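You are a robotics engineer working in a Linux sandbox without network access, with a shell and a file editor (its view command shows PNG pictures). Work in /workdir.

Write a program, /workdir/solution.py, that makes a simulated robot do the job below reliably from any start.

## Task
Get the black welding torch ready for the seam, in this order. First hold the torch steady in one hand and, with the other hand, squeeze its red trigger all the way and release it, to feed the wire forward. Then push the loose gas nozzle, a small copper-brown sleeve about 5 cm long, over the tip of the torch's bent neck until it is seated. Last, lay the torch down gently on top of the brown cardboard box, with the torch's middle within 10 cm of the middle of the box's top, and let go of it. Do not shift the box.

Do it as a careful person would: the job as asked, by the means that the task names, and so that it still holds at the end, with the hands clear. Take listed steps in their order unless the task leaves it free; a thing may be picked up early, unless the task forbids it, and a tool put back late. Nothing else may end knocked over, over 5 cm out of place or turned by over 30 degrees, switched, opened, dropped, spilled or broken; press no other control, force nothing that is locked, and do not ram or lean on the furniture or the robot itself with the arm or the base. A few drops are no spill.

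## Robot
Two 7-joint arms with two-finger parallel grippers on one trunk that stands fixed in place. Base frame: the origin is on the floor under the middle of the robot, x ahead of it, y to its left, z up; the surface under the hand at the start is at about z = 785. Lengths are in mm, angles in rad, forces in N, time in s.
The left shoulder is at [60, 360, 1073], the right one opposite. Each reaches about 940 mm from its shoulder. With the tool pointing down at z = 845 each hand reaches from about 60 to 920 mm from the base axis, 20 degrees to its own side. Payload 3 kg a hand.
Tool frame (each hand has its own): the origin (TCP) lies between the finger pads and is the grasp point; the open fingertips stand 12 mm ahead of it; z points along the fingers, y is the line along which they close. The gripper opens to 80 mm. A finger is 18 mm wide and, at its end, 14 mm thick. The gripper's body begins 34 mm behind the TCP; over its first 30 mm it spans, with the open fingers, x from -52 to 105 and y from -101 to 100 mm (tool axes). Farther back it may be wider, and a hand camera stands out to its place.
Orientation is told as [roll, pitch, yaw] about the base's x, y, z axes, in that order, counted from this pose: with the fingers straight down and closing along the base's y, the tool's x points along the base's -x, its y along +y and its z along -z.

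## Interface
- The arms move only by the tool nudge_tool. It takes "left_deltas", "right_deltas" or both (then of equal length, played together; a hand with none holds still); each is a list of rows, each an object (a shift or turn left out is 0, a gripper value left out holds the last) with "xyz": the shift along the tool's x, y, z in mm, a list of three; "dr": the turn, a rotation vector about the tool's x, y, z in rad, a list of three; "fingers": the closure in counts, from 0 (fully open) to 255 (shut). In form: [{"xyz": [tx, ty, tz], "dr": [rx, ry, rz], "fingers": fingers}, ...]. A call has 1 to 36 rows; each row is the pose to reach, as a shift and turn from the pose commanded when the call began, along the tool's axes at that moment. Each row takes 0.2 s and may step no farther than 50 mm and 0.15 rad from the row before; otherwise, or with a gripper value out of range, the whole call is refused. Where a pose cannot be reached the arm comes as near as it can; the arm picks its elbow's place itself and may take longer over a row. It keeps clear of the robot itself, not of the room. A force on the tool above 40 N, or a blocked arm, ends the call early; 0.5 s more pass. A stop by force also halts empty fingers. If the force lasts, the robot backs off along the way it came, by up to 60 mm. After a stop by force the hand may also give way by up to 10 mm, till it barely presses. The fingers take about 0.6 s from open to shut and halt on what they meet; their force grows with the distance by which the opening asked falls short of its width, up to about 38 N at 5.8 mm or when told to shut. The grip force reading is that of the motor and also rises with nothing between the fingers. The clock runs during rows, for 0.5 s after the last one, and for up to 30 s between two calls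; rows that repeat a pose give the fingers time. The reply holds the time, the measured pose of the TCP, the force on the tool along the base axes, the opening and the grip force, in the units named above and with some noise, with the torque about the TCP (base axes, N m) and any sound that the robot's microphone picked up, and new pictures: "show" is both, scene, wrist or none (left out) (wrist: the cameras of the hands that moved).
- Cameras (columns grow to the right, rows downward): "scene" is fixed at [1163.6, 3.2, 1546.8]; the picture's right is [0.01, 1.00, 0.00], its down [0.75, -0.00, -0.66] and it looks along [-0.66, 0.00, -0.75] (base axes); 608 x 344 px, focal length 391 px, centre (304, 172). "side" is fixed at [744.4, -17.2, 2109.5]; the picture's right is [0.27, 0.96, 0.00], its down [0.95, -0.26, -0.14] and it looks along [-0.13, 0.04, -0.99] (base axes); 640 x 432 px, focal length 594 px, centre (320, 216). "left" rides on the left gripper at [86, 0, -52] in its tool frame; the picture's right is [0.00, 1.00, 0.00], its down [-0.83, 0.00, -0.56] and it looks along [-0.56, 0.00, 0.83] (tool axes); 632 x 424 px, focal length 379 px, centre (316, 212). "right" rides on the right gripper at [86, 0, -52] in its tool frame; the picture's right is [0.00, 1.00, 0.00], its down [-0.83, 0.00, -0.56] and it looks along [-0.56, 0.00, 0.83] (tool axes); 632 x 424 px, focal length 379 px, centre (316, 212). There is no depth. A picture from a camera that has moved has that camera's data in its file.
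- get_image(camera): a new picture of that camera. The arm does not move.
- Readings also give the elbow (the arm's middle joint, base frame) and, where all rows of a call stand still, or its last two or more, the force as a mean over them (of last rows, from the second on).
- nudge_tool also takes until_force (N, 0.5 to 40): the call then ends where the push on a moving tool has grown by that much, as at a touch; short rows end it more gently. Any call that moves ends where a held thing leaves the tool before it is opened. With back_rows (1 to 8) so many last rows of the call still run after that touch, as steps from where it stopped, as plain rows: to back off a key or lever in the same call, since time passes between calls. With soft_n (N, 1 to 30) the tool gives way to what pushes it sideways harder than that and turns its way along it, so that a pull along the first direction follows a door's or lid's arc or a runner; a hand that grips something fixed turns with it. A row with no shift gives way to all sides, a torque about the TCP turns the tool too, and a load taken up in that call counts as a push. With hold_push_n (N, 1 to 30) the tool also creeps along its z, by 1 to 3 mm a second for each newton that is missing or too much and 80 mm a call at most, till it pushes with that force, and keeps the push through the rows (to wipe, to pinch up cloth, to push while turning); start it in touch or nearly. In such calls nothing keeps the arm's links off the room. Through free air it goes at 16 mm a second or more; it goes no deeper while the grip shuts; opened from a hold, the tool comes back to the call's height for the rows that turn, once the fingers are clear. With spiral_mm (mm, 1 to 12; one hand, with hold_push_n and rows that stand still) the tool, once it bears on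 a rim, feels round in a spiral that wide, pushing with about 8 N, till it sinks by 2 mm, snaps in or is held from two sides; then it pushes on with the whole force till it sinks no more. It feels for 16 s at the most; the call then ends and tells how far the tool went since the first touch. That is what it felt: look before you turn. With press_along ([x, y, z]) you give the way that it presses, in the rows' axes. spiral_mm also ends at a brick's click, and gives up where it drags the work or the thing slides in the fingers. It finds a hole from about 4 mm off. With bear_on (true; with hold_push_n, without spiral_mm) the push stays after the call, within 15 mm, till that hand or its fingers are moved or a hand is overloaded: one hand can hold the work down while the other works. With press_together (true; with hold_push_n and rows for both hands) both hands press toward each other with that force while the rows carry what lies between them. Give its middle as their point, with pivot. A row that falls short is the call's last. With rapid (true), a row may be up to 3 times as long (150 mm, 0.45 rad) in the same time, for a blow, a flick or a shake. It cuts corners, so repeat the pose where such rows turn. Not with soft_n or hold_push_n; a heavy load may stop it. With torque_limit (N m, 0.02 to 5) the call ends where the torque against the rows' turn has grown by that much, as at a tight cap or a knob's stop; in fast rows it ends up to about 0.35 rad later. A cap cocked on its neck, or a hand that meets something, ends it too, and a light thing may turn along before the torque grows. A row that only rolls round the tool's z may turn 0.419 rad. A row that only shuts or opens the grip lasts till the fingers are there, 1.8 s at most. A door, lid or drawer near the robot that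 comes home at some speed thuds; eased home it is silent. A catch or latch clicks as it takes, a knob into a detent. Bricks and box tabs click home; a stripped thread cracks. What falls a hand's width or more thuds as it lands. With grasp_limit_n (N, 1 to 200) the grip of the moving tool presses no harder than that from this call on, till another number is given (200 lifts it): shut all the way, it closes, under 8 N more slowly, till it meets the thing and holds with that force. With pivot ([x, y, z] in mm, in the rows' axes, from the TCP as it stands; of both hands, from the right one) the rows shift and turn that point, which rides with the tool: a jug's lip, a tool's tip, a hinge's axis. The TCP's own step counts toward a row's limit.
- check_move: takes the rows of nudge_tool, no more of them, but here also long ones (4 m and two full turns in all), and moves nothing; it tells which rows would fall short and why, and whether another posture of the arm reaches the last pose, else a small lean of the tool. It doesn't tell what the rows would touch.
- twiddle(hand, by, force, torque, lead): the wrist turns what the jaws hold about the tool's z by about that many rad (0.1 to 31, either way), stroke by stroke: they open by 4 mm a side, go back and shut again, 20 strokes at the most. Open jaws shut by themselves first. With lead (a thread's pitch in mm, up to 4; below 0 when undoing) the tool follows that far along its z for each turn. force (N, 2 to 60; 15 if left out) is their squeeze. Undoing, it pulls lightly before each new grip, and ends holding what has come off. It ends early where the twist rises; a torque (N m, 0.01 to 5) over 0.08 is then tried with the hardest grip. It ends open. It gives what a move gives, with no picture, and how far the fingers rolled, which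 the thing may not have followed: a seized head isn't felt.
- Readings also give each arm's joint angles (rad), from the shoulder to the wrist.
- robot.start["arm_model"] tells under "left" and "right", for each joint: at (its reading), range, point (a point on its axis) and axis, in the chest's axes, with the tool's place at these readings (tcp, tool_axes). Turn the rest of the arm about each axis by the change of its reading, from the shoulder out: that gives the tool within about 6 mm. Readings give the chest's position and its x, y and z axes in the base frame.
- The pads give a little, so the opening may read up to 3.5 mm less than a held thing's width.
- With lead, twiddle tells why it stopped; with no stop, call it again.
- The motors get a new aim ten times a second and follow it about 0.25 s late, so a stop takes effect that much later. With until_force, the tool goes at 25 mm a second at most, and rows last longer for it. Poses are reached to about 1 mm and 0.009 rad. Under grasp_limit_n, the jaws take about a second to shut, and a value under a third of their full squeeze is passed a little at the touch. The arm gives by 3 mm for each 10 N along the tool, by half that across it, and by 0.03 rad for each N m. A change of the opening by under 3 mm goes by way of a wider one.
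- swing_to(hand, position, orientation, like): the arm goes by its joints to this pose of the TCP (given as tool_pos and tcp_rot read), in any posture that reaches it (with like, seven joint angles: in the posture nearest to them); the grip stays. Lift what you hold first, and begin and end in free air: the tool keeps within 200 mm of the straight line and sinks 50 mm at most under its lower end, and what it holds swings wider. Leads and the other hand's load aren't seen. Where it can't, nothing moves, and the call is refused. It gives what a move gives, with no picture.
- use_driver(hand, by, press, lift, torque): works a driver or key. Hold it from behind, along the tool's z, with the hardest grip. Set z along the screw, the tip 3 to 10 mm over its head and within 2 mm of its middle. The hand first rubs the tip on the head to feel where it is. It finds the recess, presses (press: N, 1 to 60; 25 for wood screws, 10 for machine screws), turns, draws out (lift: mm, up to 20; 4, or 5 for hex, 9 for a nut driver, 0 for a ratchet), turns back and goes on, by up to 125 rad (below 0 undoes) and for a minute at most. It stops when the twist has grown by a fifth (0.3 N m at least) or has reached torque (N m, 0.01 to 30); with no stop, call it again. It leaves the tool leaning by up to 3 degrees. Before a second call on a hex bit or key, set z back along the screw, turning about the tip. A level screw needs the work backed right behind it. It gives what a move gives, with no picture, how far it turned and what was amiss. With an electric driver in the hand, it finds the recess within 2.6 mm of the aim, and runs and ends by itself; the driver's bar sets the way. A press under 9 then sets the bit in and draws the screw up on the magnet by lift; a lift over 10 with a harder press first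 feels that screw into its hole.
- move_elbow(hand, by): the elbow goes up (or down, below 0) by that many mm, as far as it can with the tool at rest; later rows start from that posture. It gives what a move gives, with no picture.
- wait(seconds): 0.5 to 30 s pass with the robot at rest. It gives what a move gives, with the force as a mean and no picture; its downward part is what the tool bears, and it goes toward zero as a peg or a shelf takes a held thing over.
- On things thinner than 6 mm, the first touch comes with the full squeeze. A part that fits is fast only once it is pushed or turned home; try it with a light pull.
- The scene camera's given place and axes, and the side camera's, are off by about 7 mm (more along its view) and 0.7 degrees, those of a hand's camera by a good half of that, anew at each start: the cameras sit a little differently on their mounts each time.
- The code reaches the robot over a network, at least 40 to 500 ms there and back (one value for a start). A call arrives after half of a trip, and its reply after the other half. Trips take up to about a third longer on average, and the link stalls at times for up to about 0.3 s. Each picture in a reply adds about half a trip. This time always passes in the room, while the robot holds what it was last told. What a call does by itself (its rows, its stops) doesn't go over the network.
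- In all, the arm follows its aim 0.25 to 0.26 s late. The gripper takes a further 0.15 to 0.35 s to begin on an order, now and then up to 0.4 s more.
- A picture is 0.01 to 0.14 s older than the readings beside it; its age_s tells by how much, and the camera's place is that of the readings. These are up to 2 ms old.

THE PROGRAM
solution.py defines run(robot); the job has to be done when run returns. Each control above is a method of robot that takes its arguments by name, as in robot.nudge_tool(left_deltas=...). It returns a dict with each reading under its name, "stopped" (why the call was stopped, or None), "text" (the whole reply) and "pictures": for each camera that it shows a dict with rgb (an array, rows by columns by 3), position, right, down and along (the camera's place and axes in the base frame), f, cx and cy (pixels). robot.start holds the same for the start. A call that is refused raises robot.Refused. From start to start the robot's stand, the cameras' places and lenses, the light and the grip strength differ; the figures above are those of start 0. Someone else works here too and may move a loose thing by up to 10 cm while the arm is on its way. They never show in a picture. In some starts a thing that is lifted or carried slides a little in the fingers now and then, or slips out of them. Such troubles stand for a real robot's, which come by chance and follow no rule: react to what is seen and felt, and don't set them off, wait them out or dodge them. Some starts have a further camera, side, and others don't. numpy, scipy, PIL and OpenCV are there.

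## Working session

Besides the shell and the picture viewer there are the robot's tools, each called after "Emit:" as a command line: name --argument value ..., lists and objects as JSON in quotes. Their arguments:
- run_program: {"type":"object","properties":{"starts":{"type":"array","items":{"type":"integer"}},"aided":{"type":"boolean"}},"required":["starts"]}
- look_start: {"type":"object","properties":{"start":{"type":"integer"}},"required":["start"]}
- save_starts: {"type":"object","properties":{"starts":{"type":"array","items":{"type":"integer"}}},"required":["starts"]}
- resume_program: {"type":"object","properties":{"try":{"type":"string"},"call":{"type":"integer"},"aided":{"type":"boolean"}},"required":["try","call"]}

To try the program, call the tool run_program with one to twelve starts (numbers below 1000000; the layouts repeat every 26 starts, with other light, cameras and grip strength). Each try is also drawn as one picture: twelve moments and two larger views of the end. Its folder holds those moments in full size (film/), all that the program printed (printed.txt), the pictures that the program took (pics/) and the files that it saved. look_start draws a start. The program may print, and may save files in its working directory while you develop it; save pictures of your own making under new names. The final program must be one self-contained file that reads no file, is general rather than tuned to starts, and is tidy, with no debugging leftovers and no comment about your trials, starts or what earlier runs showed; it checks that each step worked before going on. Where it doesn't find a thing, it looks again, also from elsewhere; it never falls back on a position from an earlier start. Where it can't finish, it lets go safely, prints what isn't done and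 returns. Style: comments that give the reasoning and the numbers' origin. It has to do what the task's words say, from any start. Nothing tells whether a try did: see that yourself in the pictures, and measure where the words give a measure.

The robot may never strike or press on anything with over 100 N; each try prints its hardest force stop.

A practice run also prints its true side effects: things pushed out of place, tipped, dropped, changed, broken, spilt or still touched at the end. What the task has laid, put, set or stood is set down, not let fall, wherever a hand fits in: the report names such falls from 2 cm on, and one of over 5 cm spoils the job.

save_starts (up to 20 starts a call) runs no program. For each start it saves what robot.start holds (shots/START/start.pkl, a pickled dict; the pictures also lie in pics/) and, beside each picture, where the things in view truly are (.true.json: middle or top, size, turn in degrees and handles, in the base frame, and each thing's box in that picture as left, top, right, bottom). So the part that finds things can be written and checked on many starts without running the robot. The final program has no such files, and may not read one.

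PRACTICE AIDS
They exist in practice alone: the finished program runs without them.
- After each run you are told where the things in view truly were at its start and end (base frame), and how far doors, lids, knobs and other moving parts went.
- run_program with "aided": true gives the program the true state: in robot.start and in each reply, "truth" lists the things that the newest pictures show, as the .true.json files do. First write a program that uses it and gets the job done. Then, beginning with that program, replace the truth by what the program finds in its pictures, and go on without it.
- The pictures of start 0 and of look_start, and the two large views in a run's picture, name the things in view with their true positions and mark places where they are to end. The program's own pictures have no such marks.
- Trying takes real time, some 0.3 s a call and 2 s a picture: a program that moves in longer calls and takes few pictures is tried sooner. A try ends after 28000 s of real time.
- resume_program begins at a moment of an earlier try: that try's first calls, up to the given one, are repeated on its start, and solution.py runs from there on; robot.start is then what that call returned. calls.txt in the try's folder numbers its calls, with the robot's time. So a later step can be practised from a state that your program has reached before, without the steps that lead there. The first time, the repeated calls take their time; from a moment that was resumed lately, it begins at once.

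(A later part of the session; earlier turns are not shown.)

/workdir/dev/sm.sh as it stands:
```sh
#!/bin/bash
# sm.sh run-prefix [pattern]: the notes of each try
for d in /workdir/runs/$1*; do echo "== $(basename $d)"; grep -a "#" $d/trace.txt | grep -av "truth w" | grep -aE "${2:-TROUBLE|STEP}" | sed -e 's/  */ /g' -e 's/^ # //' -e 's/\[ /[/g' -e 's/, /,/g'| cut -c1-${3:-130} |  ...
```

Emit:
run_program --starts '[301,302,303,304,305,306]'

```text
start 301: the program ran to its end; ended at 580 s after 220 calls; force stops 1, the hardest at 62 N; side effects: none; picture: runs/024_start301/film.png
truly, at the start (base frame, mm): welding torch middle [531.0, -124.0, 804.0], turned -90.0 degrees; torch trigger middle [552.0, -134.0, 803.0], turned to -0.0 degrees (shut 0.0, open 8.0); wire carton middle [790.0, -60.0, 820.0], turned -90.0 degrees; gas nozzle middle [600.0, 170.0, 811.0], turned -90.0 degrees; butt joint plate middle [764.0, 190.0, 787.0], turned -90.0 degrees; butt joint plate middle [816.0, 190.0, 787.0], turned -90.0 degrees; fillet base plate middle [770.0, -250.0, 787.0], turned -90.0 degrees; angle bracket middle [787.0, -250.0, 804.0], turned -90.0 degrees; box section offcut middle [830.0, 392.0, 812.0], turned 0.0 degrees; square tube middle [964.0, 361.0, 865.0], turned 0.0 degrees; square tube middle [967.0, 383.0, 865.0], turned 0.0 degrees; square tube middle [970.0, 404.0, 865.0], turned 0.0 degrees; near frame rail middle [945.0, -208.0, 869.0], turned -90.0 degrees
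truly, at the end (base frame, mm): welding torch middle [733.0, -23.0, 865.0], turned -132.0 degrees; torch trigger middle [741.0, -43.0, 867.0], turned to -0.0 degrees (shut 0.0, open 8.0); wire carton middle [792.0, -46.0, 820.0], turned -94.0 degrees; torch cable middle [508.0, -635.0, 779.0]; gas nozzle middle [721.0, 144.0, 859.0], turned 55.0 degrees; box section offcut middle [830.0, 392.0, 812.0], turned 0.0 degrees; angle bracket middle [787.0, -250.0, 804.0], turned -90.0 degrees; fillet base plate middle [770.0, -250.0, 787.0], turned -90.0 degrees; butt joint plate middle [764.0, 190.0, 787.0], turned -90.0 degrees; butt joint plate middle [816.0, 190.0, 787.0], turned -90.0 degrees
truly, parts that move: torch trigger turns from 0 (shut) to 8 (open) degrees: -0 at the start, -0 to -0 on the way, -0 at the end
Trying again: stopped in row 18 (right hand): the force on the tool passed its limit at 62 N (the readings are from after the stop); the com
Trying again: stopped in row 8 (right hand): the force on the tool changed by as much as was asked; the commanded pose now lies on the row's
The wire is fed, the nozzle is seated and the torch lies on the box.

start 302: the program ran to its end; ended at 587 s after 235 calls; force stops 1, the hardest at 40 N; side effects: none; picture: runs/024_start302/film.png
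truly, at the start (base frame, mm): welding torch middle [532.0, -74.0, 804.0], turned -90.0 degrees; torch trigger middle [552.0, -84.0, 803.0], turned to -0.0 degrees (shut 0.0, open 8.0); wire carton middle [790.0, -10.0, 820.0], turned -90.0 degrees; gas nozzle middle [600.0, 220.0, 811.0], turned -90.0 degrees; angle bracket middle [787.0, -200.0, 804.0], turned -90.0 degrees; fillet base plate middle [770.0, -200.0, 787.0], turned -90.0 degrees; butt joint plate middle [764.0, 240.0, 787.0], turned -90.0 degrees; near frame rail middle [945.0, -158.0, 869.0], turned -90.0 degrees; butt joint plate middle [816.0, 240.0, 787.0], turned -90.0 degrees
truly, at the end (base frame, mm): welding torch middle [731.0, 12.0, 865.0], turned -132.0 degrees; torch trigger middle [738.0, -8.0, 867.0], turned to -0.0 degrees (shut 0.0, open 8.0); wire carton middle [790.0, -10.0, 820.0], turned -90.0 degrees; torch cable middle [506.0, -589.0, 778.0]; gas nozzle middle [719.0, 180.0, 860.0], turned 55.0 degrees; box section offcut middle [830.0, 442.0, 812.0], turned 0.0 degrees; butt joint plate middle [764.0, 240.0, 787.0], turned -90.0 degrees; angle bracket middle [787.0, -200.0, 804.0], turned -90.0 degrees; fillet base plate middle [770.0, -200.0, 787.0], turned -90.0 degrees; butt joint plate middle [816.0, 240.0, 787.0], turned -90.0 degrees
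truly, parts that move: torch trigger turns from 0 (shut) to 8 (open) degrees: -0 at the start, -0 to -0 on the way, -0 at the end; near clamp arm turns from 0 (shut) to 85 (open) degrees: 1.3 at the start, 1.3 to 1.3 on the way, 1.3 at the end; near clamp handle turns from 0 (shut) to 60 (open) degrees: -0 at the start, -0 to -0 on the way, -0 at the end
Trying again: stopped in row 8 (right hand): the force on the tool changed by as much as was asked; the commanded pose now lies on the row's
Trying again: stopped in row 16 (right hand): the force on the tool passed its limit at 40 N (the readings are from after the stop); the com
The wire is fed, the nozzle is seated and the torch lies on the box.

start 303: the program ran to its end; ended at 995 s after 448 calls; force stops 0; side effects: none; picture: runs/024_start303/film.png
truly, at the start (base frame, mm): welding torch middle [581.0, -124.0, 804.0], turned -90.0 degrees; torch trigger middle [602.0, -134.0, 803.0], turned to -0.0 degrees (shut 0.0, open 8.0); wire carton middle [840.0, -60.0, 820.0], turned -90.0 degrees; gas nozzle middle [650.0, 170.0, 811.0], turned -90.0 degrees; butt joint plate middle [814.0, 190.0, 787.0], turned -90.0 degrees; angle bracket middle [837.0, -250.0, 804.0], turned -90.0 degrees; fillet base plate middle [820.0, -250.0, 787.0], turned -90.0 degrees
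truly, at the end (base frame, mm): welding torch middle [569.0, -93.0, 802.0], turned -130.0 degrees; torch trigger middle [578.0, -113.0, 803.0], turned to -0.0 degrees (shut 0.0, open 8.0); wire carton middle [840.0, -60.0, 820.0], turned -90.0 degrees; fillet base plate middle [820.0, -250.0, 787.0], turned -90.0 degrees; angle bracket middle [837.0, -250.0, 804.0], turned -90.0 degrees; gas nozzle middle [548.0, 74.0, 794.0], turned 50.0 degrees; box section offcut middle [880.0, 392.0, 812.0], turned 0.0 degrees; torch cable middle [473.0, -677.0, 733.0]; butt joint plate middle [814.0, 190.0, 787.0], turned -90.0 degrees
truly, parts that move: torch trigger turns from 0 (shut) to 8 (open) degrees: -0 at the start, -0 to -0 on the way, -0 at the end
Trying again: the torch is no longer where it was
Trying again: the right hand met something on its way to the torch
Trying again: the nozzle is not seated
Trying again: there is no room to lay the torch
Trying again: the torch is no longer where it was
Trying again: stopped in row 8 (right hand): the force on the tool changed by as much as was asked; the commanded pose now lies on the row's
Trying again: the right hand met something on its way to the torch
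Trying again: the right hand does not reach [ 817. -109.  918.]
Trying again: the right hand does not reach [ 817. -109.  918.]
Trying again: stopped in row 8 (right hand): the force on the tool changed by as much as was asked; the commanded pose now lies on the row's
Trying again: the right hand does not reach [ 818. -109.  918.]
Trying again: stopped in row 2 (right hand): the force on the tool changed by as much as was asked; the commanded pose now lies on the row's
Trying again: the torch is no longer where it was
Trying again: the torch is no longer where it was
Not done: seating the nozzle, laying the torch on the box

start 304: the program ran to its end; ended at 451 s after 203 calls; force stops 0; side effects: none; picture: runs/024_start304/film.png
truly, at the start (base frame, mm): welding torch middle [531.0, -174.0, 804.0], turned -90.0 degrees; torch trigger middle [551.0, -184.0, 803.0], turned to -0.0 degrees (shut 0.0, open 8.0); wire carton middle [790.0, -110.0, 820.0], turned -90.0 degrees; gas nozzle middle [600.0, 120.0, 811.0], turned -90.0 degrees; butt joint plate middle [764.0, 140.0, 787.0], turned -90.0 degrees; butt joint plate middle [816.0, 140.0, 787.0], turned -90.0 degrees; angle bracket middle [787.0, -300.0, 804.0], turned -90.0 degrees; fillet base plate middle [770.0, -300.0, 787.0], turned -90.0 degrees; box section offcut middle [830.0, 342.0, 812.0], turned 0.0 degrees; near frame rail middle [945.0, -258.0, 869.0], turned -90.0 degrees; square tube middle [964.0, 311.0, 865.0], turned 0.0 degrees; square tube middle [967.0, 333.0, 865.0], turned 0.0 degrees
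truly, at the end (base frame, mm): welding torch middle [735.0, -88.0, 865.0], turned -135.0 degrees; torch trigger middle [742.0, -109.0, 867.0], turned to -0.0 degrees (shut 0.0, open 8.0); wire carton middle [790.0, -110.0, 820.0], turned -90.0 degrees; angle bracket middle [787.0, -300.0, 804.0], turned -90.0 degrees; fillet base plate middle [770.0, -300.0, 787.0], turned -90.0 degrees; box section offcut middle [830.0, 342.0, 812.0], turned 0.0 degrees; torch cable middle [503.0, -690.0, 777.0]; gas nozzle middle [732.0, 80.0, 860.0], turned 52.0 degrees; butt joint plate middle [764.0, 140.0, 787.0], turned -90.0 degrees
truly, parts that move: torch trigger turns from 0 (shut) to 8 (open) degrees: -0 at the start, -0 to -0 on the way, -0 at the end; near clamp arm turns from 0 (shut) to 85 (open) degrees: 1.3 at the start, 1.3 to 1.3 on the way, 1.3 at the end; near clamp handle turns from 0 (shut) to 60 (open) degrees: -0 at the start, -0 to -0 on the way, -0 at the end
Trying again: the right hand met something on its way to the torch
The wire is fed, the nozzle is seated and the torch lies on the box.

start 305: the program ran to its end; ended at 535 s after 236 calls; force stops 0; side effects: none; picture: runs/024_start305/film.png
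truly, at the start (base frame, mm): welding torch middle [531.0, -124.0, 804.0], turned -90.0 degrees; torch trigger middle [552.0, -134.0, 803.0], turned to -0.0 degrees (shut 0.0, open 8.0); wire carton middle [790.0, -60.0, 820.0], turned -90.0 degrees; gas nozzle middle [600.0, 170.0, 811.0], turned -90.0 degrees; butt joint plate middle [764.0, 190.0, 787.0], turned -90.0 degrees; angle bracket middle [787.0, -250.0, 804.0], turned -90.0 degrees; fillet base plate middle [770.0, -250.0, 787.0], turned -90.0 degrees; butt joint plate middle [816.0, 190.0, 787.0], turned -90.0 degrees; box section offcut middle [830.0, 392.0, 812.0], turned 0.0 degrees; torch cable middle [497.0, -662.0, 778.0]
truly, at the end (base frame, mm): welding torch middle [735.0, -37.0, 865.0], turned -134.0 degrees; torch trigger middle [742.0, -57.0, 867.0], turned to -0.0 degrees (shut 0.0, open 8.0); wire carton middle [790.0, -60.0, 820.0], turned -90.0 degrees; torch cable middle [504.0, -639.0, 777.0]; box section offcut middle [830.0, 392.0, 812.0], turned 0.0 degrees; angle bracket middle [787.0, -250.0, 804.0], turned -90.0 degrees; fillet base plate middle [770.0, -250.0, 787.0], turned -90.0 degrees; gas nozzle middle [729.0, 131.0, 859.0], turned 45.0 degrees; butt joint plate middle [764.0, 190.0, 787.0], turned -90.0 degrees; butt joint plate middle [816.0, 190.0, 787.0], turned -90.0 degrees
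truly, parts that move: torch trigger turns from 0 (shut) to 8 (open) degrees: -0 at the start, -0 to -0 on the way, -0 at the end
Trying again: stopped in row 2 (right hand): the force on the tool changed by as much as was asked; the commanded pose now lies on the row's
Trying again: the right hand met something on its way to the torch
Trying again: stopped in row 8 (right hand): the force on the tool changed by as much as was asked; the commanded pose now lies on the row's
The wire is fed, the nozzle is seated and the torch lies on the box.

start 306: the program ran to its end; ended at 492 s after 221 calls; force stops 0; side effects: none; picture: runs/024_start306/film.png
truly, at the start (base frame, mm): welding torch middle [532.0, -74.0, 804.0], turned -90.0 degrees; torch trigger middle [552.0, -84.0, 803.0], turned to -0.0 degrees (shut 0.0, open 8.0); wire carton middle [790.0, -10.0, 820.0], turned -90.0 degrees; gas nozzle middle [600.0, 220.0, 811.0], turned -90.0 degrees; butt joint plate middle [764.0, 240.0, 787.0], turned -90.0 degrees; butt joint plate middle [816.0, 240.0, 787.0], turned -90.0 degrees; fillet base plate middle [770.0, -200.0, 787.0], turned -90.0 degrees; angle bracket middle [787.0, -200.0, 804.0], turned -90.0 degrees; box section offcut middle [830.0, 442.0, 812.0], turned 0.0 degrees; torch cable middle [497.0, -612.0, 778.0]
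truly, at the end (base frame, mm): welding torch middle [732.0, 9.0, 865.0], turned -132.0 degrees; torch trigger middle [740.0, -11.0, 867.0], turned to -0.0 degrees (shut 0.0, open 8.0); wire carton middle [790.0, -10.0, 820.0], turned -90.0 degrees; torch cable middle [506.0, -590.0, 778.0]; gas nozzle middle [721.0, 177.0, 860.0], turned 55.0 degrees; box section offcut middle [830.0, 442.0, 812.0], turned 0.0 degrees; butt joint plate middle [764.0, 240.0, 787.0], turned -90.0 degrees; angle bracket middle [787.0, -200.0, 804.0], turned -90.0 degrees; fillet base plate middle [770.0, -200.0, 787.0], turned -90.0 degrees; butt joint plate middle [816.0, 240.0, 787.0], turned -90.0 degrees
truly, parts that move: torch trigger turns from 0 (shut) to 8 (open) degrees: -0 at the start, -0 to -0 on the way, -0 at the end; near clamp arm turns from 0 (shut) to 85 (open) degrees: 1.3 at the start, 1.3 to 1.3 on the way, 1.3 at the end
Trying again: stopped in row 8 (right hand): the force on the tool changed by as much as was asked; the commanded pose now lies on the row's
Trying again: the right hand met something on its way to the torch
The wire is fed, the nozzle is seated and the torch lies on the box.
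```

```bash
cd /workdir; ls -l --time-style=full-iso runs/024*/log.pkl | cut -c34-; dev/sm.sh 024 "squeeze|check \[.*room|TROUBLE" 105
```

```text
 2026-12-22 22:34:51.491815336 +0000 runs/024_start301/log.pkl
 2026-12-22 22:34:25.627816498 +0000 runs/024_start302/log.pkl
 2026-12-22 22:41:54.147796355 +0000 runs/024_start303/log.pkl
 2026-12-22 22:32:34.719821478 +0000 runs/024_start304/log.pkl
 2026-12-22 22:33:55.887817833 +0000 runs/024_start305/log.pkl
 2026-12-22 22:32:45.423820998 +0000 runs/024_start306/log.pkl
== 024_start301
check [-1.48 0.24 0.02] [0. -0.1 0.1] 0.53 room 6.73 [0.887,0.267,-0.52,2.307,0.466,0.438,-2.288];check [-1.02 0.06 0.19] [0. -0. -0.5] 0.64 room 39.7 [1.075,0.316,-0.852,2.283,0.763,0.695,-1.756];squeeze -28 click;check [-0.39 0.47 -2.23] [-0. 2.4 4.1] 0.55 room 8.74 [1.183,0.384,-0.82,2.183,0.429,0.742,-1.316];TROUBLE stopped in row 18 (right hand): the force on the tool passed its limit at 62 N (the readings are ;check [-0.11 -0.25 -0.22] [-0. 0.5 -0.1] 0.61 room 6.86 [0.656,0.394,-0.033,2.037,-0.267,0.588,-0.611];check [1.14 -1.6 -1.16] [-0. 1.4 3.4] 0.55 room 21.47 [0.654,0.237,-0.272,2.243,0.106,0.675,-1.087];TROUBLE stopped in row 8 (right hand): the force on the tool changed by as much as was asked; the command;check [0.79 0.38 0.35] [0.1 -0.5 -0.7] 0.65 room 10.39 [0.393,0.255,-0.016,2.199,-0.026,0.696,-1.054];
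== 024_start302
check [-0.46 -0.82 -0.06] [0. -0.1 0.3] 0.55 room 7.23 [0.892,0.298,-0.45,2.251,0.41,0.445,-2.159];check [0.25 -0.13 0.05] [-0. 0.9 -0.6] 0.7 room 41.22 [1.056,0.311,-0.733,2.258,0.717,0.651,-1.623];squeeze -30 click;check [0.16 -0.35 -0.16] [-0. 0.5 -0.3] 0.61 room 5.5 [0.564,0.501,0.129,1.866,-0.424,0.672,-0.443];check [-0.77 0.43 -1.68] [-0.1 2.8 1.5] 0.53 room 9.14 [0.494,0.305,-0.04,2.136,0.03,0.696,-0.955];TROUBLE stopped in row 8 (right hand): the force on the tool changed by as much as was asked; the command;check [-1.19 -4.13 -2.98] [-0. 2.2 6.2] 0.45 room 10.85 [0.592,0.291,-0.143,2.164,0.094,0.679,-1.005];TROUBLE stopped in row 16 (right hand): the force on the tool passed its limit at 40 N (the readings are ;check [-2.21 -1.43 -0.39] [-0. 0.2 -1.2] 0.65 room 13.12 [0.421,0.29,0.03,2.142,-0.01,0.717,-0.998];
== 024_start303
check [-0.85 -0.27 -0.23] [0. -0.2 0.4] 0.53 room 7.24 [0.707,0.361,-0.389,2.14,0.414,0.497,-2.264];check [-0.28 -0.01 0.15] [-0.1 1.2 -0.4] 0.69 room 49.87 [0.942,0.365,-0.749,2.19,0.745,0.73,-1.749];squeeze -28 click;check [-0.28 -1.63 -1.28] [-0. 2.3 4.2] 0.39 room 35.09 [1.105,0.428,-0.778,2.112,0.461,0.764,-1.353];TROUBLE the torch is no longer where it was;check [0.7 -2.26 -1.58] [-0.1 2.8 2.7] 0.51 room 33.0 [0.154,0.323,0.201,2.115,-0.108,0.709,-0.969];TROUBLE the right hand met something on its way to the torch;check [-0.34 0.47 -0.3 ] [-0.1 0.8 -0.8] 0.66 room 10.99 [0.387,0.567,0.194,1.724,-0.161,0.881,-0.813];TROUBLE the nozzle is not seated;TROUBLE there is no room to lay the torch;check [2.97 -0.49 0.88] [0.1 -0.6 -10.3] 0.38 room 38.53 [0.524,0.305,-0.18,2.14,0.087,0.698,-1.129];TROUBLE the torch is no longer where it was;check [0.73 -1.44 -0.75] [0. 2.1 5.5] 0.55 room 41.64 [0.206,0.291,0.134,2.154,-0.042,0.698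,-1.037];TROUBLE stopped in row 8 (right hand): the force on the tool changed by as much as was asked; the command;check [0.56 -1.68 -1.59] [-0.1 2.4 2.1] 0.53 room 40.09 [0.305,0.304,0.054,2.126,-0.042,0.719,-1.023];TROUBLE the right hand met something on its way to the torch;check [-1.07 0.19 0.12] [0.1 -0.3 -0.4] 0.64 room 31.48 [0.468,0.326,-0.117,2.096,0.026,0.737,-1.157];TROUBLE the right hand does not reach [817. -109. 918.];check [-0.67 0.2 0.21] [0.1 -0.3 -0.4] 0.64 room 31.69 [0.473,0.325,-0.122,2.098,0.028,0.731,-1.178];TROUBLE the right hand does not reach [817. -109. 918.];check [-0.6 -0.7 -1.73] [0. 2.9 4.8] 0.53 room 43.8 [0.422,0.288,-0.084,2.166,0.068,0.677,-1.216];TROUBLE stopped in row 8 (right hand): the force on the tool changed by as much as was asked; the command;check [1.85 0.59 0.45] [0.1 -0.6 -0.9] 0.59 room 34.43 [0.548,0.323,-0.202,2.107,0.061,0.724,-1.232];TROUBLE the right hand does not reach [818. -109. 918.];check [0.48 -1.47 -2.54] [-0.1 2.6 3.9] 0.53 room 45.31 [0.597,0.298,-0.251,2.159,0.129,0.696,-1.26];TROUBLE stopped in row 2 (right hand): the force on the tool changed by as much as was asked; the command;check [1.67 1.15 1.03] [0.2 -0.7 -12.2] 0.36 room 46.19 [0.187,0.288,0.159,2.162,-0.079,0.695,-1.127];TROUBLE the torch is no longer where it was;check [-1.39 -10.73 -2.73] [0. 1.7 7.6] 0.42 room 47.34 [0.281,0.286,0.072,2.157,-0.054,0.705,-1.134];TROUBLE the torch is no longer where it was;
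== 024_start304
check [-1.16 -1.13 -0.3 ] [0. -0. 0.3] 0.53 room 7.73 [0.922,0.236,-0.644,2.356,0.494,0.445,-2.398];check [-1.43 -0.2 -0.09] [-0. 0.4 -0.7] 0.64 room 42.33 [2.098,-0.396,-2.016,2.367,-0.216,0.56,-1.211];squeeze -30 click;check [-0.18 -0.24 -0.17] [-0. 0.6 -0.5] 0.62 room 8.94 [0.298,0.333,0.239,2.155,-0.501,0.529,-0.529];check [0.95 -2.75 -1.89] [-0.1 2. 3.4] 0.56 room 14.17 [0.241,0.204,0.045,2.278,-0.051,0.668,-1.072];TROUBLE the right hand met something on its way to the torch;check [0.1 -0.16 0.21] [-0.1 0.9 -0.2] 0.66 room 8.77 [0.291,0.222,-0.01,2.246,-0.044,0.684,-1.164];
== 024_start305
check [-0.9 -0.86 -0.02] [0. -0.1 0.4] 0.55 room 7.03 [0.927,0.271,-0.56,2.307,0.49,0.438,-2.307];check [-0.57 0.06 -2.12] [-0.1 2.6 4.2] 0.56 room 17.53 [1.312,0.408,-0.944,2.208,0.487,0.749,-1.353];TROUBLE stopped in row 2 (right hand): the force on the tool changed by as much as was asked; the command;check [-0.54 0.57 -1.45] [-0.2 2.5 3.3] 0.55 room 19.75 [0.157,0.246,0.222,2.229,-0.096,0.677,-0.951];TROUBLE the right hand met something on its way to the torch;check [0.36 -0.01 0.25] [-0.1 1. -0.4] 0.72 room 37.25 [0.007,0.182,0.218,2.346,0.34,0.571,-1.536];squeeze -30 click;check [-2.09 0.36 -0.02] [0. -0.2 -0.5] 0.63 room 5.04 [0.461,0.438,0.154,1.939,-0.202,0.744,-0.749];check [-0.17 0.24 -2.46] [-0. 2.8 3.9] 0.51 room 23.83 [0.469,0.222,-0.105,2.276,0.113,0.632,-1.196];TROUBLE stopped in row 8 (right hand): the force on the tool changed by as much as was asked; the command;check [-1.55 0.13 -0.09] [0.1 0.4 -0.6] 0.69 room 17.43 [0.579,0.251,-0.211,2.218,0.051,0.686,-1.166];
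== 024_start306
check [-1.26 -0.87 -0.17] [0. -0. 0.3] 0.57 room 7.42 [0.874,0.293,-0.438,2.251,0.407,0.45,-2.157];check [-0.81 -0.2 0.14] [0.1 -0.1 -0.5] 0.63 room 40.23 [1.042,0.318,-0.728,2.251,0.724,0.661,-1.642];squeeze -32 click;check [-0.04 0.25 -1.77] [0. 2.5 3.8] 0.55 room 8.04 [1.168,0.403,-0.742,2.121,0.412,0.752,-1.229];TROUBLE stopped in row 8 (right hand): the force on the tool changed by as much as was asked; the command;check [0.15 -0.38 -0.1 ] [0. 0.4 -0.1] 0.62 room 6.05 [0.565,0.497,0.136,1.868,-0.438,0.679,-0.442];check [1.06 -2.22 -1.64] [-0. 2.4 3.4] 0.56 room 11.19 [0.508,0.3,-0.051,2.129,-0.007,0.733,-0.922];TROUBLE the right hand met something on its way to the torch;check [-0.84 -0.22 0.09] [-0. 0.6 -0.3] 0.68 room 7.18 [0.627,0.323,-0.178,2.096,0.042,0.747,-1.056];
```

```bash
cd /workdir; for s in 301 302 306; do echo == $s; grep -av "truth w" runs/024_start$s/trace.txt | grep -a -B6 TROUBLE | grep -av " pic  *$" | sed -e 's/  */ /g' -e 's/, /,/g' -e 's/\[ /[/g' | cut -c1-175; done
```

```text
== 301
 # check [-0.39 0.47 -2.23] [-0. 2.4 4.1] 0.55 room 8.74 [1.183,0.384,-0.82,2.183,0.429,0.742,-1.316]
 89 238.5 r take<take_torch n8 [577.5 -159.4 826.6] [0 0 80] F [0.2,-0.2,0.3] T [0.01,-0.02,0.0] w 48.0 0.1 
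 90 240.8 r take<take_torch n7 [577. -158.7 803.7] [0 0 80] F [-0.3,0.8,-0.3] T [-0.02,0.04,-0.03] w 48.0 0.5 
 91 243.0 r grip<take n2 [577.4 -158.2 803.9] [0 -1 81] F [-0.2,-0.2,2.3] T [0.11,0.03,0.29] w 35.4 37.1 
 92 245.2 r carry_torch<lay_out n7 [577.5 -158.5 848.3] [0 -1 80] F [0.0,-0.3,-6.0] T [0.0,-0.22,0.23] w 34.5 33.2 
 93 249.7 r carry_torch<lay_out n21 [598.3 -155.6 863.3] [68 -1 80] F [1.9,-0.3,-4.6] T [0.22,-0.55,0.24] w 35.1 33.9 stopped in row 18 (right hand): the force on the tool pas
 # TROUBLE stopped in row 18 (right hand): the force on the tool passed its limit at 62 N (the readings are from after the stop); the commanded pose is now the measured one
--
 # STEP lay_out
 # work pose [588.04 -258.86 803.22] [0. 0. 80.]
166 440.4 r take_torch<lay_out n14 [563.2 -158.1 904.5] [0 0 80] F [0.0,0.5,-1.0] T [-0.05,-0.02,0.02] w 79.5 0.0 
 # check [1.14 -1.6 -1.16] [-0. 1.4 3.4] 0.55 room 21.47 [0.654,0.237,-0.272,2.243,0.106,0.675,-1.087]
168 446.7 r take<take_torch n8 [566.4 -159.7 829.6] [-1 0 80] F [-0.3,0.1,1.3] T [-0.01,-0.03,-0.01] w 47.7 0.2 stopped in row 8 (right hand): the force on the tool changed by
 # TROUBLE stopped in row 8 (right hand): the force on the tool changed by as much as was asked; the commanded pose now lies on the row's line,as far along as the tool got
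== 302
 # STEP lay_out
 # work pose [588.01 -188.62 803.52] [0. 0. 80.]
148 377.7 r take_torch<lay_out n14 [575.2 -108. 902.5] [0 0 80] F [0.3,0.1,0.3] T [0.02,0.0,0.01] w 79.3 0.1 
 # check [-0.77 0.43 -1.68] [-0.1 2.8 1.5] 0.53 room 9.14 [0.494,0.305,-0.04,2.136,0.03,0.696,-0.955]
150 383.5 r take<take_torch n8 [578.7 -107.9 830.9] [0 0 79] F [-0.3,-0.1,-1.0] T [0.02,0.0,0.02] w 48.6 0.1 stopped in row 8 (right hand): the force on the tool changed by as
 # TROUBLE stopped in row 8 (right hand): the force on the tool changed by as much as was asked; the commanded pose now lies on the row's line,as far along as the tool got
--
 # check [-1.19 -4.13 -2.98] [-0. 2.2 6.2] 0.45 room 10.85 [0.592,0.291,-0.143,2.164,0.094,0.679,-1.005]
174 442.3 r take<take_torch n8 [576. -109. 825.2] [0 -1 80] F [-0.1,0.1,0.2] T [-0.01,-0.04,-0.03] w 48.1 0.1 
175 444.5 r take<take_torch n7 [575.6 -109.5 802.4] [0 -1 80] F [-0.1,0.3,0.8] T [-0.02,-0.04,0.02] w 48.3 0.2 
176 446.6 r grip<take n2 [575.3 -109.4 802.4] [0 -1 80] F [1.0,-0.2,0.8] T [0.0,0.04,0.08] w 35.8 23.8 
177 448.8 r carry_torch<lay_out n7 [576. -109.4 849.1] [0 -1 80] F [0.5,-0.5,-5.5] T [-0.1,-0.26,0.26] w 35.3 24.3 
178 452.6 r carry_torch<lay_out n20 [585.2 -169.8 848.3] [58 -1 80] F [1.7,-0.5,-7.9] T [0.06,-0.41,0.2] w 35.3 23.5 stopped in row 16 (right hand): the force on the tool pass
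 # TROUBLE stopped in row 16 (right hand): the force on the tool passed its limit at 40 N (the readings are from after the stop); the commanded pose is now the measured one
== 306
 # STEP lay_out
 # work pose [588. -113.19 803.88] [0. 0. 80.]
 89 206.2 r take_torch<lay_out n16 [578.2 -114.3 905.8] [0 -1 80] F [-0.9,-0.9,1.0] T [0.02,-0.01,0.01] w 80.1 0.1 
 # check [-0.04 0.25 -1.77] [0. 2.5 3.8] 0.55 room 8.04 [1.168,0.403,-0.742,2.121,0.412,0.752,-1.229]
 91 211.5 r take<take_torch n8 [579.5 -114.5 829. ] [-1 -1 80] F [-0.7,0.6,-0.3] T [0.0,0.01,0.02] w 47.9 0.1 stopped in row 8 (right hand): the force on the tool changed by a
 # TROUBLE stopped in row 8 (right hand): the force on the tool changed by as much as was asked; the commanded pose now lies on the row's line,as far along as the tool got
--
163 370.9 r take_torch<lay_out n14 [571.8 -109.8 905.1] [0 2 80] F [-0.1,-0.4,0.7] T [0.0,-0.03,0.03] w 79.7 0.0 
 # check [1.06 -2.22 -1.64] [-0. 2.4 3.4] 0.56 room 11.19 [0.508,0.3,-0.051,2.129,-0.007,0.733,-0.922]
165 376.1 r take<take_torch n8 [576.1 -112.3 825.9] [0 1 80] F [0.5,-0.4,0.0] T [-0.02,-0.02,-0.02] w 47.6 0.2 
166 377.1 r take<take_torch n2 [575.2 -111.2 828.9] [0 1 79] F [-0.4,-0.1,0.2] T [0.02,-0.01,-0.03] w 47.3 0.0 
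167 378.3 r take<take_torch n7 [574.6 -111.5 825.4] [0 1 79] F [-0.1,0.1,0.5] T [0.0,-0.02,0.01] w 47.3 0.1 stopped in row 3 (right hand): the force on the tool changed by as 
 # TROUBLE the right hand met something on its way to the torch
```

```bash
cd /workdir; ls dev; wc -l dev/p[1-6]_*.py; cat dev/p1_*.py
```

```text
cal.py
col.py
dv.py
e1.py
e10.py
e11.py
e12.py
e2.py
e3.py
e4.py
e5.py
e6.py
e7.py
e8.py
e9.py
ex.py
hook.py
kin.py
lib0.py
m_left.png
m_right.png
m_scene.png
meas.py
mk.sh
mont.py
mounts.pkl
old_p6_022.txt
old_p6_rolled.txt
p1_base.py
p2_shapes.py
p3_vision.py
p4_find.py
p5_hand.py
p6_job.py
show.py
sm.sh
sub.py
t.py
t2.py
t3.py
tr.sh
v.png
   81 dev/p1_base.py
  122 dev/p2_shapes.py
  294 dev/p3_vision.py
  161 dev/p4_find.py
  172 dev/p5_hand.py
  641 dev/p6_job.py
 1471 total
"""Feed the wire of a welding torch, push its gas nozzle on and lay it on the carton.

Lengths are in mm, angles in rad, forces in N.  A pose is a pair (place, axes); the
axes are the columns of a 3 x 3 matrix, in the robot's base frame.
"""
from collections import namedtuple

import cv2
import numpy as np
from scipy.ndimage import maximum_filter
from scipy.optimize import least_squares
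from scipy.spatial.distance import cdist
from scipy.spatial.transform import Rotation

# ----------------------------------------------------------------------------- geometry

X, Y, Z = np.eye(3)
DOWN = np.diag([-1.0, 1.0, -1.0])  # the tool's axes at roll = pitch = yaw = 0


class Trouble(Exception):
    """A step did not work; the text says what was seen or felt."""


def unit(v):
    v = np.asarray(v, float)
    return v / np.maximum(np.linalg.norm(v, axis=-1, keepdims=True), 1e-9)


def turn(vector):
    """The matrix (or matrices) of a rotation vector."""
    return Rotation.from_rotvec(np.asarray(vector, float)).as_matrix()


def turn_of(matrix):
    return Rotation.from_matrix(matrix).as_rotvec()


def axes(z, x):
    """Right-handed axes with this z, and with x as near to the given one as can be."""
    z = unit(z)
    x = unit(x - z * np.dot(x, z))
    return np.column_stack([x, np.cross(z, x), z])


def heading(v):
    return np.arctan2(v[1], v[0])


def level(angle):
    """The level direction with this heading."""
    return np.array([np.cos(angle), np.sin(angle), 0.0])


def wrap(angle):
    return (angle + np.pi) % (2 * np.pi) - np.pi


class Pose(namedtuple("Pose", "p R")):
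    def at(self, local):
        """Points given in this frame, in the base frame."""
        return self.p + np.asarray(local, float) @ self.R.T

    def local(self, points):
        return (np.asarray(points, float) - self.p) @ self.R

    def __mul__(self, other):
        return Pose(self.at(other.p), self.R @ other.R)

    def inverse(self):
        return Pose(-self.p @ self.R, self.R.T)

    def shifted(self, by):
        return Pose(self.p + by, self.R)

    def turned(self, vector, about):
        """This pose after a turn (base axes) about a point."""
        Q = turn(vector)
        return Pose(about + Q @ (self.p - about), Q @ self.R)
```

```bash
cd /workdir; cat dev/p2_*.py
```

```text
# ------------------------------------------------------------------- the things' shapes

DARK, WARM, RED, PLAIN = range(4)  # how a part looks; PLAIN: told by its outline alone
RIM_ANGLES = np.radians([0, 40, -40, 90, -90, 140, -140, 180])  # from the camera's side


class Shape:
    """A thing as a chain of round slices, for drawing its outline from any side.

    parts: (look, function of s giving the centre line, [(s, radius), ...], spacing).
    rims:  (centre, axis, radius, face) of sharp circular edges; face is +1 or -1 where
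           the whole circle shows from that end of the axis, +2 or -2 where it shows
           from there only, as a hole's does, and 0 for a mere seam.
    """

    def __init__(self, parts, rims):
        rows = []
        for look, line, profile, spacing in parts:
            s_at, r_at = np.transpose(profile)
            count = max(2, round((s_at[-1] - s_at[0]) / spacing))
            for s in s_at[0] + (np.arange(count) + 0.5) / count * (s_at[-1] - s_at[0]):
                slope = np.interp(s + 0.5, s_at, r_at) - np.interp(s - 0.5, s_at, r_at)
                along = unit(line(s + 0.1) - line(s - 0.1))
                rows.append([*line(s), *along, np.interp(s, s_at, r_at), slope, look])
        rows = np.array(rows)
        self.centre, self.along = rows[:, :3], rows[:, 3:6]
        self.radius, self.slope, self.look = rows[:, 6], rows[:, 7], rows[:, 8].astype(int)
        rims = np.array([np.hstack(rim) for rim in rims], float).reshape(-1, 8)
        self.rims = rims[:, :3], rims[:, 3:6], rims[:, 6], rims[:, 7]
        # A thick black part merges with its own shadow, so its outline counts less.
        trust = np.where((self.look == DARK) & (self.radius > 10), 0.15, 1.0)
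        self.trust = np.concatenate([trust, trust, np.ones(len(RIM_ANGLES) * len(rims))])

    def outline(self, eye):
        """Edge points, their directions and whether they show, all in the thing's frame.

        eye holds one place of the camera (in that frame) for each pose to be tried.
        The two sides of all slices come first, then the rims.
        """
        ray = self.centre - eye[:, None]
        ray -= self.along * np.sum(ray * self.along, -1, keepdims=True)
        gap = np.linalg.norm(ray, axis=-1, keepdims=True)
        ray /= gap + 1e-9
        side = np.cross(self.along, ray)
        radius, slope = self.radius[:, None], self.slope[:, None]
        # From close by, the line of sight grazes a slice a little short of its middle.
        short = np.minimum(radius / (gap + 1e-9), 0.95)
        points, runs, shows = [], [], []
        for sign in (1, -1):
            out = sign * side * np.sqrt(1 - short ** 2) - ray * short
            points.append(self.centre + radius * out)
            runs.append(self.along + slope * out)
            shows.append(gap[..., 0] > 1.3 * self.radius)
        centre, axis, radius, face = self.rims
        back = eye[:, None] - centre
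        ahead = np.sum(back * axis, -1)
        near = unit(back - axis * ahead[..., None])
        side = np.cross(axis, near)
        for angle in RIM_ANGLES:
            points.append(centre + radius[:, None] * (near * np.cos(angle) + side * np.sin(angle)))
            runs.append(side * np.cos(angle) - near * np.sin(angle))
            facing = ahead * np.sign(face) > 0.3 * np.linalg.norm(back, axis=-1)
            shows.append(facing | (abs(face) < 2) & (abs(angle) < 1))
        return np.concatenate(points, 1), np.concatenate(runs, 1), np.concatenate(shows, 1)


# The torch's frame: x runs along the handle toward the neck, from the front screw; y is
# the side of the trigger, to which the neck also bends.  The sizes were measured in
# top views of the torch, taken with a calibrated hand camera.
HANDLE_RADIUS = 17.5
BEND, BEND_RADIUS = np.radians(50), 36.0
KNEE = np.array([125.4, 0.0, 0.0])  # where the handle's axis and the tip's axis meet
LEAD_IN = BEND_RADIUS * np.tan(BEND / 2)  # from either end of the bend to the knee
TIP_AXIS = np.array([np.cos(BEND), np.sin(BEND), 0.0])
COLLAR_BACK, COLLAR, HOLDER_END, TIP_END = 38.2, 44.2, 72.5, 97.6  # along the tip's axis


def handle_line(s):
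    return s * X


def tip_line(s):
    return KNEE + s * TIP_AXIS


def bend_line(s):
    start = KNEE - LEAD_IN * X
    return start + BEND_RADIUS * (np.sin(s / BEND_RADIUS) * X + (1 - np.cos(s / BEND_RADIUS)) * Y)


HANDLE_PARTS = [
    (DARK, handle_line, [(-182, 8.5), (-140, 12.5)], 10),
    (DARK, handle_line, [(-138, 13), (-125, 19), (-102, 17.2), (-36, 16.8), (-12, 18.6), (21, 17.3), (29, 11)], 7),
    (RED, lambda s: s * X + 25.3 * Y, [(-44, 4.4), (5, 4.4)], 6),
    (WARM, handle_line, [(30, 10), (39, 10)], 4),
    (WARM, handle_line, [(42, 6.5), (KNEE[0] - LEAD_IN, 6.5)], 5)]
HANDLE_RIMS = [(29 * X, X, 10, 0), (40 * X, X, 10, 0)]
BEND_PARTS = [
    (WARM, bend_line, [(0, 6.5), (BEND * BEND_RADIUS, 6.5)], 4),
    (WARM, tip_line, [(LEAD_IN, 6.5), (COLLAR_BACK - 2, 6.5)], 4),
    (DARK, tip_line, [(COLLAR_BACK + 1, 8.8), (COLLAR - 1, 8.8)], 2)]
BEND_RIMS = [(tip_line(COLLAR_BACK), TIP_AXIS, 8.8, 0), (tip_line(COLLAR), TIP_AXIS, 8.8, 0)]
TIP_PARTS = [
    (WARM, tip_line, [(COLLAR + 3, 5.05), (HOLDER_END - 1, 5.05)], 3),
    (WARM, tip_line, [(HOLDER_END + 2, 2.4), (TIP_END - 1, 2.4)], 3)]
TIP_RIMS = [(tip_line(HOLDER_END), TIP_AXIS, 5.05, 0), (tip_line(TIP_END), TIP_AXIS, 2.4, 0)]
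TORCH = Shape(HANDLE_PARTS + BEND_PARTS + TIP_PARTS, HANDLE_RIMS + BEND_RIMS + TIP_RIMS)
TIP = Shape(BEND_PARTS + TIP_PARTS, BEND_RIMS + TIP_RIMS)

# The nozzle's frame: z runs from its narrow end to its mouth, the wide end, which goes
# onto the torch first and on which it stands.  Measured like the torch.
NOZZLE_LENGTH, NOZZLE_RADIUS = 53.0, 9.0
NOZZLE_MIDDLE = NOZZLE_LENGTH / 2 * Z
NOZZLE = Shape(
    [(WARM, lambda s: s * Z, [(1, 7.3), (18, NOZZLE_RADIUS), (NOZZLE_LENGTH - 1, NOZZLE_RADIUS)], 2.5)],
    [(0 * Z, Z, 7.2, -1), (0 * Z, Z, 5.6, -2), (NOZZLE_LENGTH * Z, Z, NOZZLE_RADIUS, 1)])

# The carton's frame lies in the middle of its top, whose four edges are all that is drawn.
CARTON_HALF, CARTON_HEIGHT = 100.0, 70.0
CARTON = Shape(
    [(PLAIN, lambda s, out=out: CARTON_HALF * out + s * np.cross(Z, out), [(-90, 0), (90, 0)], 12)
     for out in (X, Y, -X, -Y)], [])
```

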